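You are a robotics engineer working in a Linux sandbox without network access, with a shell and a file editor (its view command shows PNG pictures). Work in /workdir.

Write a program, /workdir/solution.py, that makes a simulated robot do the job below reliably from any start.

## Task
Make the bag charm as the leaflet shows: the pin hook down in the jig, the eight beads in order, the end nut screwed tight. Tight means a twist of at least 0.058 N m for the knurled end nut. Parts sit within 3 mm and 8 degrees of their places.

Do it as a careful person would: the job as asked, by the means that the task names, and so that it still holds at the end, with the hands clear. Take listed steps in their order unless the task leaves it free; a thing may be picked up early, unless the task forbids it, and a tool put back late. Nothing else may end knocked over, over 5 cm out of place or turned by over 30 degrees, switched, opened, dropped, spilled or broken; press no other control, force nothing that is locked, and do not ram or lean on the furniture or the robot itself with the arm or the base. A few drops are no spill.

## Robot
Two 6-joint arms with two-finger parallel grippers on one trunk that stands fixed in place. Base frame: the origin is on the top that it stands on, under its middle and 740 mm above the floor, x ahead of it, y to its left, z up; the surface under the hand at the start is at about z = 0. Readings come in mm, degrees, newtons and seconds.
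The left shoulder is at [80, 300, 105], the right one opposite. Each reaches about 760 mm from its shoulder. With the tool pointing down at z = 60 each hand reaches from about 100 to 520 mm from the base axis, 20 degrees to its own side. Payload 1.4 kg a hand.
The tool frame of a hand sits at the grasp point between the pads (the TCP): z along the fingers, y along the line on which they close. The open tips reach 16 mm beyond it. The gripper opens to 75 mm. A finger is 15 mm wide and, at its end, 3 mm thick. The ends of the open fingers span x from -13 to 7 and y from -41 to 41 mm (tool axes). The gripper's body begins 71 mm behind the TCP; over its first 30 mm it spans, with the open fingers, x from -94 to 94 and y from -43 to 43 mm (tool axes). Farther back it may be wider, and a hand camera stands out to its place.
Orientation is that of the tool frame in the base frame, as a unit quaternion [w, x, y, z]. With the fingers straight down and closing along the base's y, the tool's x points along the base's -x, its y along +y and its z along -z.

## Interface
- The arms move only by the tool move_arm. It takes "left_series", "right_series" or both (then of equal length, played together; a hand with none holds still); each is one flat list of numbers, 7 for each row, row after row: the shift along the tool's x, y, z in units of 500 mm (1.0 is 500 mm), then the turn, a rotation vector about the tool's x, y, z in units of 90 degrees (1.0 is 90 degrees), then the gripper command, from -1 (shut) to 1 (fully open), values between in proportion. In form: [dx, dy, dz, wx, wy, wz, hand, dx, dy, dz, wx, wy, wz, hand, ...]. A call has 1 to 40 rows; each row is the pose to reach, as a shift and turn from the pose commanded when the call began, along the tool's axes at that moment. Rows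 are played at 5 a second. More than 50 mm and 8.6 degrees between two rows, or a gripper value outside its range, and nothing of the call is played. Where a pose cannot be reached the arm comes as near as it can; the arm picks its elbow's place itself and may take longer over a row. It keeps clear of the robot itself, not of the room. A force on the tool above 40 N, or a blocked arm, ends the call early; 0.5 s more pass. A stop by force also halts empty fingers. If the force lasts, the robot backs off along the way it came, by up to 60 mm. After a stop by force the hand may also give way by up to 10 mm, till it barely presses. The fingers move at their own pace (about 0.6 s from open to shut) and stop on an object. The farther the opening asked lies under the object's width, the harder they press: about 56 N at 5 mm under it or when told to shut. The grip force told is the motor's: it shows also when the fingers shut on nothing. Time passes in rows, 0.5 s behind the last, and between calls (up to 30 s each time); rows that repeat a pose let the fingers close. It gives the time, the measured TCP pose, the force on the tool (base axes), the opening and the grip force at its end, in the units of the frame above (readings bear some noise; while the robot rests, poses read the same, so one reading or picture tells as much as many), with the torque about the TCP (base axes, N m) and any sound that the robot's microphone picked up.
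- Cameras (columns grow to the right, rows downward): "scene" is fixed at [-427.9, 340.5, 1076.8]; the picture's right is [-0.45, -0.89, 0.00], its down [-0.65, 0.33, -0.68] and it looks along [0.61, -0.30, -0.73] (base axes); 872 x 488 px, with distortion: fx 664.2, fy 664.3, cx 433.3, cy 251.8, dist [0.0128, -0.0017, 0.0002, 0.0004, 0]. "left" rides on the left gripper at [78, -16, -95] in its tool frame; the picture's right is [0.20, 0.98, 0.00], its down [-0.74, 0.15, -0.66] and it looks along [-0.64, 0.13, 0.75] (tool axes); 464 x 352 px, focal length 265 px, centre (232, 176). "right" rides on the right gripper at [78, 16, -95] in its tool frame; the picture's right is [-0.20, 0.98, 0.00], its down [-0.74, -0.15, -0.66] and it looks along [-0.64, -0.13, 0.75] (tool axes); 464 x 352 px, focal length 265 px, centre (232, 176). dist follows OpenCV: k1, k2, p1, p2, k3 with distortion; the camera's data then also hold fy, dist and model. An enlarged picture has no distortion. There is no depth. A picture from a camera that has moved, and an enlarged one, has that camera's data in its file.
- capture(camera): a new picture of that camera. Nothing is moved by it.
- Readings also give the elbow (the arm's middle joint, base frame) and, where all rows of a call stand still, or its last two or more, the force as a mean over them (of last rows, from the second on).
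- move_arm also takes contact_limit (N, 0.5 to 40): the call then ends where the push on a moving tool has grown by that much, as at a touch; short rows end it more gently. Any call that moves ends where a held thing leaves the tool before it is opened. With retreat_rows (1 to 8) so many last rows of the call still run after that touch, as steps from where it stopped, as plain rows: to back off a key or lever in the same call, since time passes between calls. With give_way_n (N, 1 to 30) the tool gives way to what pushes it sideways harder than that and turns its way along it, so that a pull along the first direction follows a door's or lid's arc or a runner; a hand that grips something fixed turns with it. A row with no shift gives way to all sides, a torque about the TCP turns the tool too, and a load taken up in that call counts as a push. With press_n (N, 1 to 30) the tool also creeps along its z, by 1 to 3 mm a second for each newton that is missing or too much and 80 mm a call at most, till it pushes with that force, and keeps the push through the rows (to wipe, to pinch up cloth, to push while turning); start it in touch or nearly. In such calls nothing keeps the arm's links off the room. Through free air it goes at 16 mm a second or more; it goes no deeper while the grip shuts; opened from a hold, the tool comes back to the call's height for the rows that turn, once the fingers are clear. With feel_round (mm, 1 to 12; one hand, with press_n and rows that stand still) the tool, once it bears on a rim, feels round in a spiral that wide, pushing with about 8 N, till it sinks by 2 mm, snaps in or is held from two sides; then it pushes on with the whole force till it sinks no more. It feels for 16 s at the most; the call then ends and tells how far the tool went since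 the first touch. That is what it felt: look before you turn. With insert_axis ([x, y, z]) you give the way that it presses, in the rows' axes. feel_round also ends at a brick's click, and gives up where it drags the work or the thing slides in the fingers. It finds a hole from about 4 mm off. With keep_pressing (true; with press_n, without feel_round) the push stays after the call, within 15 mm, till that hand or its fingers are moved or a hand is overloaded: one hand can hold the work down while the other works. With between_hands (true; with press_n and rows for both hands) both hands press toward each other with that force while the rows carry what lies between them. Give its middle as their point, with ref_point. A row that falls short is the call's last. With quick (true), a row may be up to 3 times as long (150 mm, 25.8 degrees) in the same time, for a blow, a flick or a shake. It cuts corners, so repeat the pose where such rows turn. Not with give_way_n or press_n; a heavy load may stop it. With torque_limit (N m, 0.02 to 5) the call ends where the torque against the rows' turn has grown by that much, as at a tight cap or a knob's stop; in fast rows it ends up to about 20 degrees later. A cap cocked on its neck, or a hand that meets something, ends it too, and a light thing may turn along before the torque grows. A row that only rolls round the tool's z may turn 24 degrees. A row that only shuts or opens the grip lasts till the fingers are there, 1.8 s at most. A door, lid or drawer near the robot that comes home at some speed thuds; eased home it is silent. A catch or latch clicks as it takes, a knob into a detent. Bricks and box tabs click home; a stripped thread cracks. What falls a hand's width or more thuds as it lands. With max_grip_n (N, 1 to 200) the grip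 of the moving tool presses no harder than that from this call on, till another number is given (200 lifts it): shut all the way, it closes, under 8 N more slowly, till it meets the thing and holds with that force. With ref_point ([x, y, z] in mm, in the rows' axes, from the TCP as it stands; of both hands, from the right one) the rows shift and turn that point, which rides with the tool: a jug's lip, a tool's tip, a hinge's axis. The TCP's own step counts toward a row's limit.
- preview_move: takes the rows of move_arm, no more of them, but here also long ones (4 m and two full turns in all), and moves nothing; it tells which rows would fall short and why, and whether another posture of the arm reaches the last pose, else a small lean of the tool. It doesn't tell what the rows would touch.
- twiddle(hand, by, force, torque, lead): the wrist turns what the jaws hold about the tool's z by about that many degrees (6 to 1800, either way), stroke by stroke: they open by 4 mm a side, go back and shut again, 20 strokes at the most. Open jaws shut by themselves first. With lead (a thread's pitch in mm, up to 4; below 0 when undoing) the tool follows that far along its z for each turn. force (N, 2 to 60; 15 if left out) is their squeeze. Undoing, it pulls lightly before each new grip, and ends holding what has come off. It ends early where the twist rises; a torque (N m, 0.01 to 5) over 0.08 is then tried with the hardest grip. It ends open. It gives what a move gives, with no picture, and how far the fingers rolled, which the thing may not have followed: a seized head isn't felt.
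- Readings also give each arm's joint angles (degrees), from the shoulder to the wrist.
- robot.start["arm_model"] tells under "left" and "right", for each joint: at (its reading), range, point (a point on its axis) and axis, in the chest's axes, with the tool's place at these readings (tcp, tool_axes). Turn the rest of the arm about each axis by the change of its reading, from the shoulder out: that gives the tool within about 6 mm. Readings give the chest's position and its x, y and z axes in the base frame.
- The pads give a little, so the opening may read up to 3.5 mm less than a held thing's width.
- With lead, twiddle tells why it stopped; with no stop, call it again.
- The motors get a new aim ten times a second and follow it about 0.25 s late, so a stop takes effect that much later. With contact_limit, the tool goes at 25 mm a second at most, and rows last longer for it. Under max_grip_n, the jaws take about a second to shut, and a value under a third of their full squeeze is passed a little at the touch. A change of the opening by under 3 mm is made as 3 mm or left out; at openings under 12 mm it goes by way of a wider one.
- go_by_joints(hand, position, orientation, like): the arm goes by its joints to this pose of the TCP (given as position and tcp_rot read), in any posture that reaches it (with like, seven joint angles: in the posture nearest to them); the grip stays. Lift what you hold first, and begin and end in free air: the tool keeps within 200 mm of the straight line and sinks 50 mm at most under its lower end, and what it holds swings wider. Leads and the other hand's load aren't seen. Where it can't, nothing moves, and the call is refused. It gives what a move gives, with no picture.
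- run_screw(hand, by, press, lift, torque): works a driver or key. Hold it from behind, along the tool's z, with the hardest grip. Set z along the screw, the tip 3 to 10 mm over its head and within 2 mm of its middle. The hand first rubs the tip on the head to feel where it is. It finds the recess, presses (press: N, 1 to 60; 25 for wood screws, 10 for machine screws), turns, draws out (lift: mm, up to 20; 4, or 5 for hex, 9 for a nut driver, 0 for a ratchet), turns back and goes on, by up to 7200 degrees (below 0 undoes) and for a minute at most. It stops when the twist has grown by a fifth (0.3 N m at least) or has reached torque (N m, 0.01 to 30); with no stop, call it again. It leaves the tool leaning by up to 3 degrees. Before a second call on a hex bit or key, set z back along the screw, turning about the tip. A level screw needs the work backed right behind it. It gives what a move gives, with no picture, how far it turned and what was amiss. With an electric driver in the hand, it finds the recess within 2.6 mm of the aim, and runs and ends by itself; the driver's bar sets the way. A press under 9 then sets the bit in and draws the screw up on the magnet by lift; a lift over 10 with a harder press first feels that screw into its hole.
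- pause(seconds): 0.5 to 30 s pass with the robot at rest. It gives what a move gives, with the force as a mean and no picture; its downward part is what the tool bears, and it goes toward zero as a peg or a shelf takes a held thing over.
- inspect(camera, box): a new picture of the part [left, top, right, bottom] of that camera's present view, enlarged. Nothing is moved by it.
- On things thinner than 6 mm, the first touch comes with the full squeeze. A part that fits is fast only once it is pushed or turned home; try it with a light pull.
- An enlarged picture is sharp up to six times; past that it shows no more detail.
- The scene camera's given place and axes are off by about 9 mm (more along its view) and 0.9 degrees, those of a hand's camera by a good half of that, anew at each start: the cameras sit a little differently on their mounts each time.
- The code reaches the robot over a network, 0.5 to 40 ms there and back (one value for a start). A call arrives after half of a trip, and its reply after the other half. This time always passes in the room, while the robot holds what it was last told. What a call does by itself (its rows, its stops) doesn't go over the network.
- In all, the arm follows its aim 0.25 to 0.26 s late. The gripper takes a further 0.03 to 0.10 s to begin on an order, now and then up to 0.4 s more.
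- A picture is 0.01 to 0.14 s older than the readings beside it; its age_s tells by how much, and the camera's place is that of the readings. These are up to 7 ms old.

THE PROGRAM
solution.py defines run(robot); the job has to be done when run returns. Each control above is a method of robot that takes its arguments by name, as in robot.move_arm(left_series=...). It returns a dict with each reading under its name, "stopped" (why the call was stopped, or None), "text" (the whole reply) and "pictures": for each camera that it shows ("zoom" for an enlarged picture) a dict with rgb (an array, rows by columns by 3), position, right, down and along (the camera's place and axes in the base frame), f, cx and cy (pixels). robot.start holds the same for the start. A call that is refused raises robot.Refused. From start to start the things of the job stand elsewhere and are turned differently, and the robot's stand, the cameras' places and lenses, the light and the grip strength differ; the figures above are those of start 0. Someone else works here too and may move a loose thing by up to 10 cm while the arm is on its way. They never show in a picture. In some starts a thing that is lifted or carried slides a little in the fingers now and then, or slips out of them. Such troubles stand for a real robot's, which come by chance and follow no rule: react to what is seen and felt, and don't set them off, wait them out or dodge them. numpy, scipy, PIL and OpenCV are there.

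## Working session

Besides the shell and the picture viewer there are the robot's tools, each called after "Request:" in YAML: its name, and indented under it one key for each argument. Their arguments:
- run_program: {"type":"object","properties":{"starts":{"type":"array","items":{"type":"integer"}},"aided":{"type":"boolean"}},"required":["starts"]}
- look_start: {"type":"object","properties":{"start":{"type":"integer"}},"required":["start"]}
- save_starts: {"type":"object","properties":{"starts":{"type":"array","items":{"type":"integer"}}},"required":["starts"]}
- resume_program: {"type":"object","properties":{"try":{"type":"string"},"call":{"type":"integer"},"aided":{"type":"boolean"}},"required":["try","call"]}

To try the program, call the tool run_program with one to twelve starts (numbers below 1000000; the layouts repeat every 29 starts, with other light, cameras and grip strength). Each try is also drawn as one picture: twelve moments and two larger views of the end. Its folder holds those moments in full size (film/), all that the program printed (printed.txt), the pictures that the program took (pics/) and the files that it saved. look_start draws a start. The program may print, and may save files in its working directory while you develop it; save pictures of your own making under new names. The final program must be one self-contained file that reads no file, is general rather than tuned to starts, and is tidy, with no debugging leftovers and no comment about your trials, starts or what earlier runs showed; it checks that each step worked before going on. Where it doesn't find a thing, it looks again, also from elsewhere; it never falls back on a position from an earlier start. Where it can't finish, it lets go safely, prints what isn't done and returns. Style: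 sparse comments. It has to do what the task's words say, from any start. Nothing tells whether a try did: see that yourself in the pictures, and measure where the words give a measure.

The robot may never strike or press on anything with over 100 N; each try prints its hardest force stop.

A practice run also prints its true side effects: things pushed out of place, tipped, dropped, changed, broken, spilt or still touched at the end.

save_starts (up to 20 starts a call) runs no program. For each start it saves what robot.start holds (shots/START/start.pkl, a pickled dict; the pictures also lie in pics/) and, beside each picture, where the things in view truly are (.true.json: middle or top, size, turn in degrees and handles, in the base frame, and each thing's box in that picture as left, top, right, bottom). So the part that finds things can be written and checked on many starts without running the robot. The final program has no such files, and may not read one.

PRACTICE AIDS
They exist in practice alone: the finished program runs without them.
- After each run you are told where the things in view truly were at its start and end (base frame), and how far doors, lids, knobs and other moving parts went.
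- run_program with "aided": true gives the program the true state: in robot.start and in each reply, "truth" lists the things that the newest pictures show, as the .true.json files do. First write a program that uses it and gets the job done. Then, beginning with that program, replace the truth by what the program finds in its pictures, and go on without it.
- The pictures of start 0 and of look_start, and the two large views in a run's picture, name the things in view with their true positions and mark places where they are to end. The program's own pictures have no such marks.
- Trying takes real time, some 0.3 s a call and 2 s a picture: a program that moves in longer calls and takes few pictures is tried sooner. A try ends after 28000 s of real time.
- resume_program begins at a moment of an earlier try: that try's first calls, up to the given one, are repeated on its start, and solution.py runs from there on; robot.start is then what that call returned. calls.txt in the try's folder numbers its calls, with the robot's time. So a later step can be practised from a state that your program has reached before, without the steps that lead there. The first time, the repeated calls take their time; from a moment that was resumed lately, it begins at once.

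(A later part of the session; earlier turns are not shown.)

```bash
cd /workdir && cat src/scene.py
```

```text
# --------------------------------------------------------------- the bench

class Part:
    def __init__(self, kind, pose):
        self.kind, (self.p, self.R) = kind, pose
        self.placed = False

    @property
    def pose(self):
        return self.p, self.R

    def spheres(self):
        return np.array([[0, 0, 0, 0.6 * max(self.kind.width, self.kind.height)]])

    def distance(self, points):
        x, y, z = np.moveaxis((points - self.p) @ self.R, -1, 0)
        half = self.kind.width / 2
        if self.kind.square:
            return to_box(np.stack([x, y, z], -1), 0, 0.0, half)
        d = np.stack([np.hypot(x, y) - half + 2, np.abs(z) - self.kind.height / 2 + 2], -1)
        return norm(np.maximum(d, 0)) + np.minimum(d.max(-1), 0) - 2


class Pin(Part):
    def __init__(self, pose):
        super().__init__(PIN, pose)

    def spheres(self):
        return np.array([(0, 0, z, 9) for z in np.arange(-19, PIN_TIP, 16)])

    def at(self, z):
        return self.p + z * self.R[:, 2]

    def distance(self, points):
        hook = to_box((points - self.p) @ self.R, -12.5 * UP, 0.0, np.array([8.8, 6, 15.5]))
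        return np.minimum(hook, to_rod(points, self.p, self.at(PIN_TIP), 1.5))


def to_fixture(points, pose, boxes):
    """Distance to boxes (x, y, half length, half width, height) that stand on the table."""
    local = (points - pose[0]) @ pose[1]
    return np.min([to_box(local, np.array([x, y, 0]), 0.0, np.array(half)) for x, y, *half in boxes], 0)


BOARD_BOXES = [(0, 0, 85, 60, 10)] + [(x, y, 1.5, 1.5, 16) for x in (-55, 0, 55) for y in (-30, 30)]
CLUTTER_TOP = 85.0
WALL = 535.0        # how far behind the jig the wall runs, on the leaflet's side
JIG_BOXES = [(0, 0, 40, 25, JIG_TOP), (0, 0, 62, 13, 3), (-51, 0, 5, 5, 6), (51, 0, 5, 5, 6)]
REST_BOXES = [(0, 0, 65, 20, 6), (-50, 0, 5, 20, 25), (50, 0, 5, 20, 25)]


def coarse_spheres(side, q):
    centres, radii = arm_spheres(*chain(side, q), hand_spheres(side, 75))
    keep = (radii > 8) | (np.arange(len(radii)) % 5 == 0)
    return centres[..., keep, :], radii[keep]


def leeway(arm, q, other=None, daring=0.0):
    """How far the arm is from where the robot's own guard, going by the motors' angles, would halt it."""
    centres, radii = coarse_spheres(arm.side, q)
    hand, reach = centres[..., :-10, :], radii[:-10] - daring
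    gaps = [to_rod(centres, *post) - radii - 16 for post in POSTS[:2]] + [to_feet(hand) - reach - 16]
    gaps += [to_rod(hand, *post) - reach - 28 for post in POSTS[2:]]
    gaps.append((norm(hand[..., None, :] - centres[..., None, -3:, :]) - radii[-3:]).min(-1) - reach - 10)
    wrist = chain(arm.side, q)[0][..., 3:4, :] - shoulder(arm.side)
    gaps.append(np.sum(wrist * (spin(2, q[..., :1]) @ X), -1) - 45)     # over the shoulder a pose does not settle the joints
    column = shoulder(arm.side) * [1, -1, 1]
    gaps.append(to_rod(centres, column, column + 180 * UP, 40) - radii - 48)
    if other:
        others, sizes = coarse_spheres(other.side, other.joints)
        gaps.append((norm(centres[..., None, :] - others) - sizes).min(-1) - radii - 52)
    return np.concatenate(gaps, -1).min(-1)


class Bench:
    """The cameras, the arms and what is known of the things on the table."""

    def __init__(self, robot):
        self.robot = robot
        self.arms = {side: Arm(robot, side) for side in SIDE}
        self.scene = FixedCamera(robot.start["pictures"]["scene"])
        self.cameras = [self.scene] + list(self.arms.values())
        self.tables = {}
        for camera in self.cameras:
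            self.note_table(camera, robot.start["pictures"][camera.side]["rgb"])
        self.leaflet, self.leaflet_doubt = None, 70.0
        self.boards, self.jig, self.rest, self.clutter = [], None, None, None
        self.pin, self.parts, self.views = None, [], []
        self.grasp, self.tight, self.daring = None, False, 0.0
        self.setbacks, self.rng = 0, np.random.default_rng(0)

    def whim(self, count=None):
        """Noise on merits that grows with the setbacks in a step, so that it is not tried the same way again."""
        return self.rng.normal(0, 0.08 * min(max(self.setbacks - 1, 0), 4), count)

    def other(self, arm):
        return self.arms["left" if arm.side == "right" else "right"]

    def add(self, part):
        if part.kind is PIN:
            self.pin = part
        else:
            self.parts.append(part)

    def remove(self, part):
        self.pin = None if part is self.pin else self.pin
        self.parts = [other for other in self.parts if other is not part]

    def charm(self):
        """The parts that are in place, from the pin up."""
        return [part for part in [self.pin] + self.parts if part is not None and part.placed]

    def stack_top(self):
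        """How far up the pin the beads reach."""
        return COLLAR + sum(part.kind.height for part in self.charm()[1:] if part.kind is not NUT)

    def levels(self, low):
        """The shapes and heights of the collar and the parts on the pin that reach above low."""
        parts = [(part.kind, (part.p - self.pin.p)[2]) for part in self.charm()[1:]]
        return [(DISC, 0.0)] * bool(low < COLLAR) + [(kind.shape, z) for kind, z in parts if z + kind.height / 2 > low]

    def note_table(self, camera, rgb):
        colour = table_colour(rgb)
        if colour is not None:
            self.tables.setdefault(camera.side, []).append(colour)

    def make_view(self, camera, picture):
        seen = self.tables.get(camera.side) or sum(self.tables.values(), [])
        view = View(camera, picture, np.median(seen, 0))
        view.hands = [(arm, view.joints if arm is camera else arm.joints, arm.opening) for arm in self.arms.values()]
        view.update()
        return view

    def capture(self, camera):
        picture = self.robot.capture(camera=camera.side)["pictures"][camera.side]
        self.note_table(camera, picture["rgb"])
        return self.make_view(camera, picture)

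    def zoom(self, camera, uv, factor):
        size = np.array(self.robot.start["pictures"][camera.side]["rgb"].shape[1::-1])
        half = size / (2 * np.clip(factor, 1, 6))
        uv = np.clip(uv, half, size - half)
        box = np.r_[uv - half, uv + half].round(2).tolist()
        return self.make_view(camera, self.robot.inspect(camera=camera.side, box=box)["pictures"]["zoom"])

    def close_up(self, camera, place, radius):
        """An enlarged picture of what lies within radius of a place."""
        picture = self.robot.start["pictures"][camera.side]
        eye, axes = camera.camera_pose(camera.joints)
        v = (place - eye) @ axes
        uv = v[:2] / v[2] * picture["f"] + [picture["cx"], picture["cy"]]
        return self.zoom(camera, uv, len(picture["rgb"]) / 2 / (radius * picture["f"] * norm(v) / v[2] ** 2))

    def hidden(self, view):
        """The pixels in which the robot or the leaflet may show."""
        mask = paint_hull(view, leaflet_points(*self.leaflet, self.leaflet_doubt / 2))
        for arm, q, opening in view.hands:
            mask |= paint_spheres(view, *arm.spheres(q, opening))
        for a, b, radius in POSTS:
            mask |= paint_spheres(view, np.linspace(a, b, int(norm(b - a) / 25) + 2), np.full(99, radius))
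        if view.camera is self.scene:
            dark = cv2.blur(view.rgb[..., 0], (5, 5)) < 0.6 * np.exp(view.table[0])
            size = int(view.f / 35)
            mask |= cv2.dilate(cv2.erode(dark.astype(np.uint8), np.ones((size, size))), np.ones((2 * size,) * 2)) > 0
        return mask

    def fixtures(self):
        found = [(board, BOARD_BOXES) for board in self.boards] + [(self.jig, JIG_BOXES), (self.rest, REST_BOXES)]
        return [(pose, boxes) for pose, boxes in found if pose is not None]

    def ground(self, p):
        """The level of what lies under a point."""
        under = [boxes[0][4] for pose, boxes in self.fixtures() if to_fixture(p * [1, 1, 0], pose, boxes[:1]) < 0]
        return max(under, default=0.0)

    def distance(self, points, without=()):
        """From points to the nearest thing that is not an arm."""
        foot, yaw = self.leaflet
        slide = spin(2, yaw) @ X * self.leaflet_doubt
        d = [to_leaflet(points, foot + s * slide, yaw) - self.leaflet_doubt / 4 for s in (-1, 1)]
        d = np.min(d + [to_feet(points), points[..., 2] - (CLUTTER_TOP if self.clutter is None else 0)], 0)
        if self.jig is not None:
            centre, R = self.jig
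            d = np.minimum(d, WALL - (points - centre) @ R[:, 1] * np.sign((foot - centre) @ R[:, 1]))
        low = points[..., 2] < 90
        for pose, boxes in self.fixtures():
            if not any(pose is thing for thing in without):
                near = low & (norm(points - pose[0]) < 190)
                d[near] = np.minimum(d[near], to_fixture(points[near], pose, boxes))
        if self.clutter is not None and not any(self.clutter is thing for thing in without):
            d = np.minimum(d, np.hypot(Mosaic.at(self.clutter, points), np.maximum(points[..., 2] - CLUTTER_TOP, 0)))
        for thing in self.parts + [self.pin]:
            if thing is not None and not any(thing is other for other in without):
                near = norm(points - thing.p) < (260 if thing is self.pin else 90)
                d[near] = np.minimum(d[near], thing.distance(points[near]))
        return d

    def clearance(self, arm, q, opening=None, without=()):
        """The least gap between the arm and anything else: as it is, or empty at the given opening."""
        if opening is None:
            hand = np.r_[hand_spheres(arm.side, max(arm.opening, arm.grip)), arm.load]
        else:
            hand = hand_spheres(arm.side, opening)
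        centres, radii = arm_spheres(*arm.links(q), hand)
        room = (self.distance(centres[..., :-3, :], without) - 1.15 * radii[:-3]).min(-1)
        other = None if any(self.other(arm) is thing for thing in without) else self.other(arm)
        if other:
            bulky = (radii > 8) | (np.arange(len(radii)) % 5 == 0)
            room = np.minimum(room, (self.to_arm(other, centres[..., bulky, :]) - radii[bulky]).min(-1) - 15)
        for refused in arm.refused:
            room = np.minimum(room, 8 * (np.abs(q - refused).max(-1) / DEG - 4))
        return np.minimum(room, 4 * leeway(arm, q, other, self.daring))

    def to_arm(self, arm, points, q=None):
        centres, radii = arm.spheres(arm.joints if q is None else q, arm.opening)
        bulky = (radii > 5) | (np.arange(len(radii)) % 5 == 0)
        return (norm(points[..., None, :] - centres[bulky]) - radii[bulky]).min(-1)

    def sight(self, eyes, target, arms, without=(), skip=5.0):
        """How clear the lines from eyes to the target are: the least gap beside them, per distance from it."""
        steps = skip + np.array([0, 3, 7, 12, 20, 30, 45, 60, 80, 100, 125, 150, 180, 220, 270, 330, 400, 480])
        steps = np.minimum(steps, norm(eyes - target)[..., None] - 40)
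        points = target + unit(eyes - target)[..., None, :] * steps[..., None]
        gaps = np.min([self.distance(points, without)] + [self.to_arm(arm, points) for arm in arms], 0)
        return (gaps / np.minimum(steps, 60)).min(-1)

    def make_room(self, arm, q, margin):
        """Parks the other arm if it is in the way of these joint angles, or of any in a row of them."""
        if (self.clearance(arm, q) < np.minimum(self.clearance(arm, q, without=[self.other(arm)]), margin)).any():
            self.park(self.other(arm), q)

    def travel(self, arm, q, margin=22.0, **options):
        """Takes the arm to these joint angles; the other arm gives way if it has to."""
        self.make_room(arm, q, margin)
        try:
            path = find_path(arm.joints, q, lambda qs: self.clearance(arm, qs), margin)
        except Trouble:
            if not len(self.other(arm).load):
                self.park(self.other(arm), q)
            path = find_path(arm.joints, q, lambda qs: self.clearance(arm, qs), margin / 2)
        arm.follow(path[1:], **options)

    def polar_pose(self, arm, inward, radius, height, swing, tilt):
        """Joints for a pose given about the shoulder (degrees), drawn in until it is clear; or None."""
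        direction = -SIDE[arm.side] * inward * DEG
        radii = np.arange(radius, 130, -20.0)
        points = shoulder(arm.side) * [1, 1, 0] + radii[:, None] * (spin(2, direction) @ X) + height * UP
        q, room = arm.reach(points, orient(direction - SIDE[arm.side] * swing * DEG, tilt * DEG))
        good = np.flatnonzero((room > 4) & (self.clearance(arm, q) > 18))
        return q[good[0]] if len(good) else None

    def park(self, arm, others_goal=None):
        """Folds the arm beside its foot, or else stretches it away, clear of where the other arm is to go."""
        other = self.other(arm)
        goals = np.reshape([] if others_goal is None else others_goal, (-1, 6))
        for radius, inward in itertools.product((190, 370), (-60, -80, -30, 0, 30, 60, -110, 90)):
            q = self.polar_pose(arm, inward, radius, 190, 0, 15 if radius < 300 else 25)
            if q is None:
                continue
            centres, radii = arm.spheres(q, arm.opening)
            if all((self.to_arm(other, centres, goal) - radii).min() > 65 for goal in goals):
                if np.abs(q - arm.joints).max() > 3 * DEG:
                    arm.follow(find_path(arm.joints, q, lambda qs: self.clearance(arm, qs), 22)[1:])
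                return
        if len(goals) and leeway(other, goals, arm, self.daring).min() < min(-10, leeway(other, goals, None, self.daring).min()):
            other.refused.append(goals[-1])
            raise Trouble("the arms are in each other's way")

    def viewpoint(self, arm, target, merit, ranges, without, skip):
        """The merit of the best place for the arm's camera, how clear the sight is there, and its joint angles.

        Where room is short, the target may come to lie at a side of the picture.
        """
        other = self.other(arm)
        busy = len(other.load) > 0
        sides = (0, -0.62, 0.62) if busy or self.setbacks else 0
        heading, tilt, far, side = grid(np.arange(0, 360, 10) * DEG, np.arange(-20, 75, 10) * DEG, ranges, sides)
        R, (place, axes) = orient(heading, tilt), arm.camera_in_tool()
        way = np.einsum("nij,nj->ni", R @ axes, unit(side[:, None] * X + [0, -0.17, 1]))
        eye = target - far[:, None] * way
        q, room = arm.reach(eye - R @ place, R)
        keep = (room > 6) & ((eye - R @ place)[:, 2] > 60)
        keep[keep] = self.clearance(arm, q[keep], 75, [] if busy else [other]) > 22
        if not keep.any():
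            return -np.inf, -1, None
        q, eye, far, way, side = q[keep], eye[keep], far[keep], way[keep], side[keep]
        clear = np.minimum(self.sight(eye, target, [other] * busy, without, skip), 0.15)
        score = merit(-way) + 8 * clear - far / 700 - side ** 2 - 0.15 * np.abs(q - arm.joints).max(1) + self.whim(len(q))
        best = np.argsort(-score)[:40]
        if busy:
            score[best] += self.clearance(arm, np.linspace(arm.joints, q[best], 9)[1:-1], 75).min(0) > 5
        return score.max(), clear[score.argmax()], q[score.argmax()]

    def look(self, target, merit, ranges=(190, 240, 300, 370), without=(), skip=5.0):
        """Points an empty hand's camera at the target from the direction with most merit; gives that arm."""
        options = {}
        for arm in sorted(self.arms.values(), key=lambda arm: abs(norm((target - shoulder(arm.side))[:2]) - 300)):
            if not len(arm.load) and all(clear < 0.1 for _, clear, _ in options.values()):
                options[arm] = self.viewpoint(arm, target, merit, ranges, without, skip)
        arm = max(options, key=lambda arm: options[arm][0])
        (_, clear, q), other = options[arm], self.other(arm)
        if q is None:
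            raise Trouble("no place to look from")
        if self.sight(arm.camera_pose(q)[0], target, [other], without, skip) < clear - 0.01:
            self.park(other, q)
        if np.abs(q - arm.joints).max() > 4 * DEG or arm.grip < 70:
            self.travel(arm, q, grip=75)
        return arm
```

```bash
cd /workdir && cat src/plan.py
```

```text
# ---------------------------------------------------------------- planning

LIFT, RETREAT = 50.0, 40.0


class Grasp:
    """How an arm holds a part: the part's place and axes in the tool's axes."""

    def __init__(self, arm, part, p, R, width, opening):
        self.arm, self.part, self.p, self.R = arm, part, p, R
        self.width, self.opening, self.home = width, opening, None

    def tool(self, p, R):
        """The tool's pose that gives the part this pose."""
        R = R @ self.R.T
        return p - R @ self.p, R

    def held(self):
        p, R = self.arm.pose
        return p + R @ self.p, R @ self.R

    def holds(self):
        return max(self.width - 4.5, 0.8) < self.arm.opening < self.width + 2.5

    def note(self, p, R):
        """Takes this as the part's present pose."""
        place, axes = self.arm.pose
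        self.p, self.R = (p - place) @ axes, axes.T @ R
        spheres = self.part.spheres()
        self.arm.load = np.c_[self.p + spheres[:, :3] @ self.R.T, spheres[:, 3]]

    def bring(self, p, R, **options):
        self.arm.go(*self.tool(p, R), **options)


def ways_to_take(part, anyhow):
    """Tool axes in the part's axes, the point on its axis to grip and the width there.

    Taken anyhow, it may be held by its ends, or by a hand that is rolled to reach far.
    """
    kind, tilts = part.kind, np.arange(-180, 180, 5) * DEG
    if kind is PIN:
        around, tilt, station = grid(np.arange(0, 360, 10) * DEG, tilts, [36.0, 50, 65, 80, 95])
        return orient(around, tilt), station, np.full(len(tilt), kind.width)
    axes = orient(*grid(np.arange(0, 360, 90 if kind.square else 10) * DEG, tilts))
    if anyhow and not kind.square:
        heading, tilt, roll = grid(*[np.arange(*span) * DEG for span in ((-90, 90, 7.5), (47.5, 56, 1.25), (-30, 31, 5))])
        axes = np.r_[axes, part.R.T @ orient(heading, tilt) @ spin(2, roll)]
    by_ends = np.reshape([spin(0, s * np.pi / 2) @ orient(0.0, tilts) for s in (-1, 1) if anyhow], (-1, 3, 3))
    widths = np.r_[np.full(len(axes), kind.width), np.full(len(by_ends), kind.height)]
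    return np.r_[axes, by_ends], np.zeros(len(widths)), widths


def lift_from(arm, p):
    """The way up from a place; at arm's length it slants inward, beside the arm's foot outward."""
    outward = (p - shoulder(arm.side)) * [1, 1, 0]
    return LIFT * UP + unit(outward) * np.interp(norm(outward), [70, 130, 610, 810], [20, 0, 0, -100])[..., None]


def grasps(bench, arm, part, anyhow, without):
    """The ways in which the arm can take the part where it lies, with their merits."""
    axes, station, width = ways_to_take(part, anyhow)
    way, depth = grid(np.flatnonzero((part.R @ axes)[:, 2, 2] < (-0.56 if anyhow else -0.67)), [9.0, 11, 12.5, 14, 14.8])
    R = part.R @ axes[way]
    point = np.c_[np.where(R[:, 2, 0] > 0.3, -1.5, np.interp(depth, [9, 15], [-1.5, 1.5])), 0 * depth, depth]
    hold = point - station[way, None] * axes[way, 2]
    p = part.p - np.einsum("nij,nj->ni", R, hold)
    up = lift_from(arm, p)
    q, room = arm.reach(np.array([p, p - 15 * R[..., 2], p - LIFT * R[..., 2], p + 0.3 * up, p + up]), R)
    room, gap, play = room.min(0), np.zeros(len(p)), np.zeros(len(p))
    without = [part, bench.other(arm), *without]
    deepest = np.full(len(axes), np.inf)
    for size, deep in itertools.product(np.unique(width), np.unique(depth)):
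        test = np.flatnonzero((room > 4) & (width[way] == size) & (depth == deep) & (deepest[way] > deep - 2.2))
        for slack in (5.0, 9.0, 16.0):
            found = bench.clearance(arm, q[0, test], size + slack + 3, without)
            test, found = test[found > 1], found[found > 1]
            clear = bench.clearance(arm, q[1:, test], size + slack + 3, without).min(0) > 2
            test = test[clear]
            gap[test], play[test] = found[clear], slack
        deepest[way[test]] = np.minimum(deepest[way[test]], deep)
    merit = (0.2 * np.minimum(gap, 4) + 0.08 * play + 0.03 * np.minimum(room, 25) - 0.25 * np.maximum(depth - 10, 0)
             - 0.01 * station[way] - 2 * np.abs(R[:, 2, 1]))
    merit[play > 0] += 0.08 * np.minimum(leeway(arm, q[0, play > 0]), 15)
    return [(merit[i], Grasp(arm, part, hold[i], axes[way[i]].T, width[way[i]], width[way[i]] + play[i]))
            for i in np.flatnonzero(play > 0)]


def placing(bench, grasp, axes, places, need, merit=0.0):
    """The best of these axes for taking the part down through the places, the first `need` at least.

    Gives its merit, the axes, the first place and the last clear one; or None.
    A part that is already held gets by with less room.
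    """
    arm = grasp.arm
    least_room, least_gap = (1.5, -0.5) if len(arm.load) else (5, 1.5)
    places = np.broadcast_to(places, (len(axes),) + np.shape(places)[-2:])
    p, R = grasp.tool(places, axes[:, None])
    q, room = arm.reach(p, R)
    room = np.minimum.accumulate(np.minimum(room, arm.reach(p[:, -1:] - RETREAT * R[..., 2], R)[1] + 3), 1)
    merit = merit + 0.03 * np.minimum(room[:, need - 1], 25) + 0.2 * np.minimum(room[:, need - 1] - 5, 0)
    merit += bench.whim(len(merit))
    rows = np.flatnonzero((room[:, need - 1] > least_room) & (merit > -5))
    rows = rows[np.argsort(-merit[rows])[:24]]
    gap = np.minimum.accumulate(bench.clearance(arm, q[rows], grasp.width + 10, [grasp.part, bench.other(arm)]), 1)
    count = np.maximum(np.sum((gap > 1.5) & (room[rows] > 5), 1), need)
    options = [(merit[i] + 0.005 * norm(places[i, n - 1] - places[i, 0]) + 0.1 * min(clear, 5),
                axes[i], places[i, 0], places[i, n - 1])
               for i, n, clear in zip(rows, count, gap[:, need - 1]) if clear > least_gap]
    return max(options, key=lambda option: option[0], default=None)


def permitted(grasp):
    """Whether the robot's guard lets the hand go in, with a little to spare, and lift the part."""
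    arm, (p, R) = grasp.arm, grasp.tool(*grasp.part.pose)
    nearest = min((foot for foot, _, _ in POSTS), key=lambda foot: norm(foot - p))
    steps = np.array([-LIFT * R[:, 2], -15 * R[:, 2], 2.5 * unit(nearest - p), lift_from(arm, p)])
    return arm.may_pass(arm.reach(p + steps, R)[0], grasp.opening)


def plan(bench, part, goal, anyhow=False, without=()):
    """The best grasp from which goal(grasp) finds a placing, or None."""
    best = {}
    for arm in bench.arms.values():
        for merit, grasp in sorted(grasps(bench, arm, part, anyhow, without), key=lambda option: -option[0]):
            pose = np.r_[grasp.R[:, 2], grasp.R[:, 0], grasp.p @ grasp.R[:, 2] // 15] if part.kind is PIN else grasp.R[:, 2]
            key = arm, tuple(np.round(pose, 2))
            if key not in best and (not bench.daring or permitted(grasp)):
                best[key] = merit, grasp
    leaning = {arm: 3 * bench.whim() for arm in bench.arms.values()}
    options = [(merit + found[0] + leaning[grasp.arm], grasp)
               for merit, grasp in best.values() for found in [goal(grasp)] if found]
    return max(options, key=lambda option: option[0], default=(0, None))[1]


def watch_merit(bench, grasp):
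    """An arm whose foot is near the jig has little room to look at what the other one holds there."""
    return 0.025 * min(norm((bench.jig[0] - shoulder(bench.other(grasp.arm).side))[:2]) - 320, 0)


def into_jig(bench):
    centre, R = bench.jig
    places = centre + (JIG_TOP + np.array([[50], [35], [15], [0]])) * UP
    return lambda grasp: placing(bench, grasp, R @ spin(2, [0, np.pi]), places, 4, watch_merit(bench, grasp))


def slant_merit(grasp):
    return -1.5 * np.abs(grasp.R[0, 2] * np.sign(grasp.R[2, 2]) - 0.45)


def onto_pin(bench, kind, seat):
    """The goal of a bead whose middle is to come to this height on the pin."""
    axes = bench.jig[1] @ spin(2, np.arange(0, 360, 90 if kind.square else 10) * DEG)
    axes = np.r_[axes, axes @ spin(0, np.pi)]
    heights = np.arange(seat, PIN_TIP + kind.height / 2 + 32, 6.0)[::-1]
    need = np.sum(heights > PIN_TIP - kind.height / 2 - 10)
    places = bench.pin.p + heights[:, None] * bench.pin.R[:, 2]
    return lambda grasp: placing(bench, grasp, axes, places, need, slant_merit(grasp) + watch_merit(bench, grasp))


def clear_turns(bench, grasp, place):
    """The longest clockwise row of yaws that a part held upright can take at a place and above it."""
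    arm, yaws = grasp.arm, np.arange(0, -720, -5) * DEG
    p, R = grasp.tool(place + np.array([[[0]], [[15]], [[32]]]) * UP, spin(2, yaws[:72]))
    q, room = arm.reach(p, R)
    good = (room > 5).all(0) & (arm.reach(p[0] - 25 * R[..., 2], R)[1] > 2)
    if good.any():
        good[good] = bench.clearance(arm, q[:, good], grasp.opening, [grasp.part, bench.pin, bench.other(arm)]).min(0) > 1.5
    rows = ndimage.label(np.tile(good, 2))[0]
    yaws = yaws[rows == np.bincount(rows, rows > 0).argmax()] if good.any() else yaws[:0]
    return yaws[max(0, len(yaws) - 29) // 2:][:29]


def onto_thread(bench, place):
    """The goal of the nut: over the pin, with room to turn it clockwise."""
    def goal(grasp):
        yaws = clear_turns(bench, grasp, place)
        merit = len(yaws) / 20 + slant_merit(grasp) + watch_merit(bench, grasp)
        return (merit, spin(2, yaws[1]), place + 30 * UP, place) if len(yaws) > 8 else None
    return goal


def crown_grasp(bench, part, place):
    """A grasp of the charm's top at a place that leaves room to turn, and its yaws."""
    options = [Grasp(arm, part, 13.3 * UP, orient(0.0, tilt * DEG).T, part.kind.width, 26.0)
               for tilt in (30, 25, 35, 40) for arm in bench.arms.values()]
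    options = [(grasp, clear_turns(bench, grasp, place)) for grasp in options]
    grasp, yaws = max(options, key=lambda option: min(len(option[1]), 22))
    if len(yaws) < 9:
        raise Trouble("there is no room at the top of the charm")
    return grasp, yaws


def free_spot(bench, arm, part):
    inward, radius = grid(np.arange(-40, 100, 5) * DEG, np.arange(220, 400, 20.0))
    spots = shoulder(arm.side) * [1, 1, 0] + radius[:, None] * (spin(2, -SIDE[arm.side] * inward) @ X)
    radii = np.arange(0, 130 if part.kind is PIN else 80, 12)
    heights = bench.distance(spots[:, None, None] + np.array([ring(r, 24, 24) for r in radii]), [part]).min(2)
    return spots[np.argmax(np.cumprod(heights > 22, 1).sum(1) - norm(spots - bench.jig[0]) / 200)]


def lies_free(bench, pin, spot, ways):
    """Whether the pin, laid about a spot in these directions, has bare table under it."""
    return bench.distance(spot + 24 * UP + np.arange(-95, 96, 10)[:, None] * ways[..., None, :], [pin]).min(-1) > 22


def handy_way(bench, arm, spot, part):
    """The direction in which a part lies best at a spot: away from the arm, or for the pin one that lets it reach the jig."""
    outward = unit((spot - shoulder(arm.side)) * [1, 1, 0])
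    for angle in (90, -90, 125, -125, 0, 180) if part.kind is PIN else ():
        way = spin(2, -SIDE[arm.side] * angle * DEG) @ outward
        laid = Pin(lying_pin(spot + 4.5 * UP, way, np.pi / 2))
        if lies_free(bench, part, spot, way) and plan(bench, laid, into_jig(bench), without=[part]):
            return way, 1.0
    return outward, 0.2 if part.kind is PIN else 1.0


def onto_table(bench, part):
    """The goal of a part that is put down in a free place, upright or lying so that it can be taken well."""
    spots = {arm: free_spot(bench, arm, part) for arm in bench.arms.values()}
    ways = {arm: handy_way(bench, arm, spot, part) for arm, spot in spots.items()}
    heading, tilt = grid(np.arange(0, 360, 15) * DEG, np.arange(-45, 46, 5) * DEG)
    kind, is_pin = part.kind, part.kind is PIN

    def goal(grasp):
        axes, (way, worth) = orient(heading, tilt) @ grasp.R, ways[grasp.arm]
        if 0.1 < abs(grasp.R[1, 2]) < 0.9 and not is_pin:
            axes = np.r_[axes, spin(2, np.unique(heading)) @ part.R]
        axis = axes[..., 2]
        slant, along = np.arccos(np.clip(axis[:, 2], -1, 1)) / DEG, unit(axis[:, :2]) @ way[:2]
        if kind.name not in ("nut", "pin"):
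            slant, along = np.minimum(slant, 180 - slant), np.abs(along)
        merit = np.select([slant < (0 if is_pin else 16), np.abs(slant - 90) < (3 if is_pin else 31), slant > 170],
                          [4 - slant / 10, 2 * worth * along - np.abs(slant - 90) / 20, -9.0 if is_pin else -3.0], -9.0)
        if is_pin:
            merit[merit > -5] -= 3.0 * ~lies_free(bench, part, spots[grasp.arm], axis[merit > -5])
        low = np.full(len(axes), 7.5) if is_pin else -(axes[:, 2] @ kind.shape.points.T).min(1)
        places = spots[grasp.arm] - 60 * is_pin * axis[:, None] + (low[:, None] + [LIFT, 20, 6, 3.5, 1.5])[..., None] * UP
        found = placing(bench, grasp, axes, places, 5, merit)
        return placing(bench, grasp, axes, places, 3, merit) if found is None and len(grasp.arm.load) else found
    return goal


def back_home(grasp):
    """The goal of a part that goes back with the hand to where that took it."""
    p, R = grasp.home
    place = p + R @ grasp.p
    return 0.0, R @ grasp.R, place + lift_from(grasp.arm, p), place + UP
```

```bash
cd /workdir && sed -n 1,340p src/job.py
```

```text
# ---------------------------------------------------------------- handling

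GRIP = 25
SLOT = Raised(JIG, -JIG_TOP)


def refit(bench, part, views):
    """Corrects a resting part's pose by the close-ups taken on the way to it."""
    kind, view = part.kind, views[-1]
    poses = [(part.p, spin(2, yaw * DEG) @ part.R) for yaw in (np.arange(-9, 10, 1.5) if kind is PIN else [0])]
    fit = search(view, kind.shape, poses, (12 if kind is PIN else 8) / len(views), [4, 4, 4, 0.03, 0.03, 0.03])
    if fit is None or fit.score < 0.2:
        raise Trouble(f"the {kind.name} part is not where it was")
    if unit(view.eye - fit.p)[2] < 0.3 and kind is not PIN:
        part.p = Fit(views[-1:], kind.shape, (fit.p, part.R), [8, 8, 8, 0.01, 0.01, 0.02]).p
    elif len(views) == 1 and kind is not PIN:
        part.p, part.R = settle(bench, view, kind, fit.pose)
    else:
        fit = Fit(views, kind.shape, fit.pose, [2, 2, 0.4, 0.01, 0.01, 0.02], prior=part.pose)
        part.p, part.R = fit.p, fit.R if kind is PIN else part.R


def take(bench, grasp):
    arm, part = grasp.arm, grasp.part
    p, R = grasp.tool(*part.pose)
    bench.travel(arm, arm.reach(p - LIFT * R[:, 2], R)[0], grip=grasp.opening)
    views = []
    for back in (15, 0):
        views.append(bench.close_up(arm, *((part.at(15), 50) if part.kind is PIN else (part.p, 24))))
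        refit(bench, part, views)
        p, R = grasp.tool(*part.pose)
        arm.go(p - back * R[:, 2], R)
    arm.set_grip(0, max_grip_n=GRIP)
    if not grasp.holds():
        arm.set_grip(grasp.opening)
        arm.back_off(RETREAT)
        raise Trouble(f"the fingers did not shut on the {part.kind.name} part")
    grasp.note(*part.pose)
    grasp.home, bench.grasp = arm.pose, grasp
    bench.remove(part)
    arm.shift(lift_from(arm, p))
    check_held(grasp)


def check_held(grasp):
    if not grasp.holds():
        raise Trouble(f"the {grasp.part.kind.name} part is not in the fingers")


def release(bench, grasp, pose):
    arm, part = grasp.arm, grasp.part
    arm.set_grip(grasp.width + 10)
    arm.load, (part.p, part.R) = arm.load[:0], pose
    bench.remove(part)
    bench.add(part)
    arm.back_off(RETREAT)


def carry(bench, grasp, goal):
    """Takes the held part to the first place of its goal; gives the axes and the last place."""
    found = goal(grasp)
    if found is None:
        raise Trouble(f"the {grasp.part.kind.name} part sits badly in the fingers")
    _, R, first, last = found
    way = first - grasp.held()[0]
    if norm(way[:2]) < 20 and way[2] > 0:
        grasp.arm.shift(way[2] * UP)
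    bench.travel(grasp.arm, grasp.arm.reach(*grasp.tool(first, R))[0], 15.0)
    check_held(grasp)
    return R, last


def put_down(bench, grasp, goal):
    R, place = carry(bench, grasp, goal)
    grasp.bring(place, R, tries=2)
    release(bench, grasp, (place, R))
    bench.grasp = None


def watches(bench, arm, target):
    eye, axes = arm.camera_pose(arm.joints)
    return (norm(target - eye) < 460 and angle_between(target - eye, axes[:, 2]) < 35 * DEG
            and bench.sight(eye, target, [bench.other(arm)], bench.charm(), 12.0) > 0.05)


def anchored_view(bench, camera, middle, radius, shape, pose):
    """A close-up, slid so that a thing at rest shows where it is known to be; None if that is not seen."""
    view = bench.close_up(camera, middle, radius)
    spread = [8, 8, 3, 0.003, 0.003, 0.003] if shape is SLOT else [8, 8, 0.1, 0.003, 0.003, 0.02]
    fit = search(view, shape, [pose], 10, spread, axes_along(unit(pose[0] - view.eye)), grain=0.3)
    if fit is None or fit.score < 0.25:
        return None
    view.slide(pose[0] - fit.p)
    return view


def spot_held(view, grasp, shape, guesses, swung=True):
    """Fits the held part near one of these poses; it may have slid and swung between the pads."""
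    p, R = grasp.arm.pose
    pads = p + 12 * R[:, 2]
    for reach, swings in ((7, [0]), (12, np.arange(-32, 33, 8) if swung else [0])):
        turns = [turn(swing * DEG * R[:, 1]) for swing in swings]
        poses = [(pads + swing @ (place - pads), swing @ axes) for swing in turns for place, axes in guesses]
        fit = search(view, shape, poses, reach, [5, 5, 5] + [0.08 if swung else 0.03] * 3, grain=0.3, count=4)
        if fit and fit.score > 0.45:
            break
    return fit if fit and fit.score > 0.27 else None


def asideness(way, rays):
    return np.max([np.abs(np.sin(bearing(way) - bearing(ray))) for ray in rays] or [0], 0)


def measure(bench, grasp, middle, radius, anchor):
    """Sees the held part beside an anchor at rest in two views that agree, and notes its pose."""
    arm, observer, kind = grasp.arm, bench.other(grasp.arm), grasp.part.kind
    shape, pose, closing = SHANK if kind is PIN else kind.shape, grasp.held(), arm.pose[1][:, 1]
    sights, tried = [], []

    def merit(way):
        aside = asideness(way, [ray for _, _, ray in sights[:1]])
        behind_finger = np.maximum(np.abs(way @ closing) - 0.7, 0) * (kind is not PIN)
        repeated = sum(np.maximum(way @ other - 0.85, 0) for other in tried)
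        return 3 * np.minimum(aside, 0.85) - 2 * np.abs(way[:, 2] - 0.3) - 8 * (behind_finger + repeated)

    check_held(grasp)
    for attempt in range(7):
        camera = observer if attempt else arm
        if attempt > 1:
            bench.look(middle, merit, (190, 240, 300, 370, 440), bench.charm(), 12.0)
        elif attempt and not watches(bench, observer, middle):
            continue
        tried.append(unit(camera.camera_pose(camera.joints)[0] - middle))
        view = anchored_view(bench, camera, middle, radius, *anchor)
        fit = view and spot_held(view, grasp, shape, [pose] + [grasp.held()] * bool(sights), kind is PIN or not sights)
        if not fit or (kind is not PIN and fit.shown < 0.4 and attempt < 4):
            continue
        ray = unit(view.eye - fit.p)
        sights.append((view, fit, ray))
        pose = (fit if kind is PIN else max((fit for _, fit, _ in sights), key=lambda fit: fit.evidence)).pose
        for other_view, other_fit, other_ray in sights[:-1]:
            normal = np.cross(ray, other_ray)
            skew, apart = abs((fit.p - other_fit.p) @ unit(normal)), asideness(ray, [other_ray]) if attempt < 4 else norm(normal)
            if apart > 0.5 and skew < (3.0 if kind is PIN else 1.5) + 0.5 * max(attempt - 2, 0):
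                views, p = [other_view, view], meeting_point([other_view.eye, view.eye], [other_ray, ray])
                pose = Fit(views, shape, (p, pose[1]), [2, 2, 2, 0.03, 0.03, 0.03], reach=0.9).pose
                pose = (pose[0], rolled(views, pose).R) if kind is PIN else pose
                grasp.note(*pose)
                return pose
    raise Trouble(f"the held {kind.name} part was not seen from two sides")


def beside_pin(bench, grasp):
    """Whether a camera shows the pin running past the held bead and not into it."""
    kind, (p, R) = grasp.part.kind, grasp.held()
    below = rod(-kind.height / 2 - 22, -kind.height / 2 - 2, 0.5)
    for arm in bench.arms.values():
        if arm is grasp.arm or watches(bench, arm, p):
            view = bench.close_up(arm, p - 10 * UP, 36)
            bead = spot_held(view, grasp, kind.shape, [(p, R)])
            wire = bead and search(view, below, [(bead.p, bench.pin.R)], 16, [5, 5, 5, 0.03, 0.03, 0.03], grain=0.3)
            if wire and wire.score > 0.5 and abs((wire.p - bead.p) @ unit(np.cross(UP, view.eye - p))) > 6:
                return True
    return False


def squared(kind, held, R):
    """The axes that a held part is to take: R, or for a round one the nearest with that axis."""
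    if kind.square or kind is PIN:
        return R
    return turn(np.cross(held[:, 2], R[:, 2])) @ held


def align(bench, grasp, goal, place, R, *what):
    """Brings the held part to a pose beside an anchor, by sight; gives its axes."""
    kind, off = grasp.part.kind, np.inf
    for attempt in range(7):
        R = squared(kind, grasp.held()[1], R)
        if norm(rotvec(R @ grasp.held()[1].T)) > 12 * DEG:
            R = carry(bench, grasp, goal)[0]
        grasp.bring(place, R)
        p, axes = measure(bench, grasp, *what)
        off = norm(across(p - place, R[:, 2])) + 0.25 * norm(rotvec(axes @ squared(kind, axes, R).T)) / DEG
        if off < 1.0 + 0.2 * attempt and abs((p - place) @ R[:, 2]) < 2:
            return squared(kind, axes, R)
    raise Trouble(f"the {kind.name} part stays {off:.1f} mm off its line")


def lower(grasp, places, R, step=3.0):
    """Takes the held part down through the places; tells whether nothing was in its way."""
    for place in places:
        grasp.bring(place, R, step=step, tries=1)
        if (grasp.held()[0] - place)[2] > 3.5:
            return False
    return True


def sweep(grasp, centre, yaw):
    """Turns the hand about the vertical through centre."""
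    start = bearing((grasp.arm.aimed_pose[1] @ grasp.R)[:, 0])
    angle = wrap(yaw - start)
    yaws = start + np.linspace(0, angle, int(abs(angle) / (8 * DEG)) + 2)
    grasp.arm.play(grasp.arm.reach(*grasp.tool(centre, spin(2, yaws)))[0])


# --------------------------------------------------------------- the charm

def charm_anchor(bench, height, depth):
    """The charm's shape from depth under a height upward, and its pose about that height."""
    pin, low = bench.pin, height - depth
    shapes = [Stack(levels)] if (levels := bench.levels(low)) else []
    if bench.charm()[-1].kind is not NUT:
        low = max(low, bench.stack_top())
        shapes += [Raised(POINT, PIN_TIP)] + [rod(low, PIN_TIP - 10, 0.5)] * bool(low < PIN_TIP - 12)
    return Raised(Group(*shapes), -height), (pin.at(height), pin.R)


def anchor_under(bench, kind, place):
    """The shape and pose of what shows of the charm just under a part at this place."""
    pin, middle = bench.pin, (place - bench.pin.p)[2]
    top = middle - kind.height / 2
    levels = [(shape, z) for shape, z in bench.levels(top - 24) if z < top]
    return Raised(Stack(levels + [(kind.shape, middle)], len(levels)), -top), (pin.at(top), pin.R)


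def confirm(bench, part, least=0.25):
    """Whether a part shows in its place on the charm."""
    kind, tried = part.kind, []
    middle, shape = (part.p + 15 * UP, SHANK) if kind is PIN else (part.p, kind.shape)
    anchor = anchor_under(bench, kind, part.p) if len(bench.charm()) > 2 else (SLOT, seat_of(bench, PIN))
    for arm in [*bench.arms.values(), None, None]:
        if arm is None:
            arm = bench.look(middle, lambda way: slanting(tried)(way) - 2 * way[:, 2], (240, 300), bench.charm(), 15.0)
        elif not watches(bench, arm, middle):
            continue
        tried.append(unit(arm.camera_pose(arm.joints)[0] - middle))
        view = anchored_view(bench, arm, middle, 36, *anchor)
        poses = upright_poses(kind, part.p) if kind.square else [part.pose]
        fit = view and search(view, shape, poses, 3, [1, 1, 0.1, 0.02, 0.02, 0.04], axes_along(tried[-1]), grain=0.3)
        if fit and fit.score > least and norm(fit.p - part.p) < (3.5 if kind is NUT else 2):
            return fit
    return None


def gauged_view(bench, arm, middle, radius):
    """A close-up whose camera is placed and turned by one of the jig; None if the jig does not show."""
    p, R = seat_of(bench, PIN)
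    gauge = anchored_view(bench, arm, p - 12 * UP, 60, SLOT, (p, R))
    if gauge is None:
        return None
    jig = Fit([gauge], SLOT, (p, R), [3, 3, 3, 0.03, 0.03, 0.03])
    view, swing = bench.close_up(arm, middle, radius), R @ jig.R.T
    view.slide(p + swing @ (gauge.eye - jig.p) - view.eye)
    view.axes = swing @ view.axes
    return view


def charm_views(bench, middle, radius):
    """Yields gauged close-ups of the charm from across the slot, each from another side."""
    slot, tried = bench.jig[1][:, 0], []

    def merit(way):
        return 3 * np.minimum(asideness(way, [slot]), 0.85) + slanting(tried)(way) - way[:, 2]

    for _ in range(4):
        arm = bench.look(bench.pin.at(55), merit, (300, 370), bench.charm(), 15.0)
        tried.append(unit(arm.camera_pose(arm.joints)[0] - bench.pin.p))
        view = gauged_view(bench, arm, middle, radius)
        if view:
            yield view


def stance(bench, allowed=1.8):
    """The pose of the pin, which can lean along the slot; None if it does not show.

    A tip that is farther off than allowed is looked at twice.
    """
    pin, shape, views = bench.pin, charm_anchor(bench, 0.0, 0.0)[0], []
    leans = turn(np.arange(-24, 25, 1.5)[:, None] * DEG * bench.jig[1][:, 1])
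    poses = [(pin.p + 19 * (lean[:, 2] - UP), lean @ pin.R) for lean in leans]
    for view in charm_views(bench, pin.at(70), 88):
        fit = search(view, shape, poses, 2, [1, 0.3, 0.4, 0.0003, 0.1, 0.02], bench.jig[1], grain=0.7, others=views)
        if fit and fit.score > 0.25:
            if views or norm((fit.p + PIN_TIP * fit.R[:, 2] - pin.p)[:2]) < allowed:
                return fit.pose
            views.append(view)
    return None


def nudge(bench, grasp, anchor, pose, wanted):
    """Takes hold of a part of the charm that has this pose and sets it to the wanted one."""
    arm, (p, R) = grasp.arm, grasp.tool(*pose)
    bench.travel(arm, arm.reach(p - 30 * R[:, 2], R)[0], 12.0, grip=grasp.opening)
    arm.go(p, R, step=6.0)
    view = anchored_view(bench, arm, pose[0], 30, *anchor)
    error = arm.camera_pose(arm.joints)[0] - view.eye if view else 0
    grasp.bring(pose[0] + error, pose[1])
    arm.set_grip(0, max_grip_n=GRIP)
    grasp.bring(wanted[0] + error, wanted[1], step=3.0, tries=2)
    arm.set_grip(grasp.opening)
    arm.back_off(RETREAT)


def square_up(bench, cube):
    """Turns the cube on the charm square to the jig, less what tightening will turn it."""
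    wanted, allowed = (bench.jig[1], 4.0) if bench.tight else (bench.jig[1] @ spin(2, 2.5 * DEG), 2.5)
    shape = Stack([(part.kind.shape, (part.p - cube.p)[2]) for part in bench.charm() if part.p[2] >= cube.p[2]], 1)
    for attempt in range(4):
        fits = (search(view, shape, upright_poses(cube.kind, cube.p), 4, [2, 2, 0.4, 0.01, 0.01, 0.2], grain=0.3)
                for view in charm_views(bench, cube.p, 25))
        fit = next((fit for fit in fits if fit and fit.score > 0.25), None)
        if fit is None:
            raise Trouble("the cube does not show on the charm")
        off = wrap(bearing(fit.R[:, 0]) - bearing(wanted[:, 0]), np.pi / 2)
        cube.R = spin(2, off) @ wanted
        grasp = abs(off) > (allowed + 0.5 * attempt) * DEG and plan(bench, cube, lambda grasp: (slant_merit(grasp),))
        if not grasp:
            return
        bench.tight = bench.tight and abs(off) < 9 * DEG    # the nut may turn back with the cube
        nudge(bench, grasp, (shape, cube.pose), cube.pose, (cube.p, wanted))
    raise Trouble("the cube does not stay square")


def straighten(bench):
    """Stands the pin upright if it leans, and squares the cube on it."""
    pin, top = bench.pin, bench.charm()[-1]
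    part = top if top.kind is NUT else pin
    height = (top.p - pin.p)[2] if top.kind is NUT else max(PIN_TIP - 12, bench.stack_top() + 8.5)
    for allowed in (1.8, 2.0, 2.3, 2.6):
        pose = stance(bench, allowed)
        if pose is None:
            raise Trouble("the pin does not show in the jig")
        p, R = pose
        if norm((p + PIN_TIP * R[:, 2] - pin.p)[:2]) < allowed:
            cube = next((part for part in bench.charm() if part.kind.square), None)
            return cube and square_up(bench, cube)
        grasp, yaws = crown_grasp(bench, part, pin.at(height))
        grasp.opening, crown, upright = 36.0, p + height * R[:, 2], spin(2, yaws[len(yaws) // 2])
```

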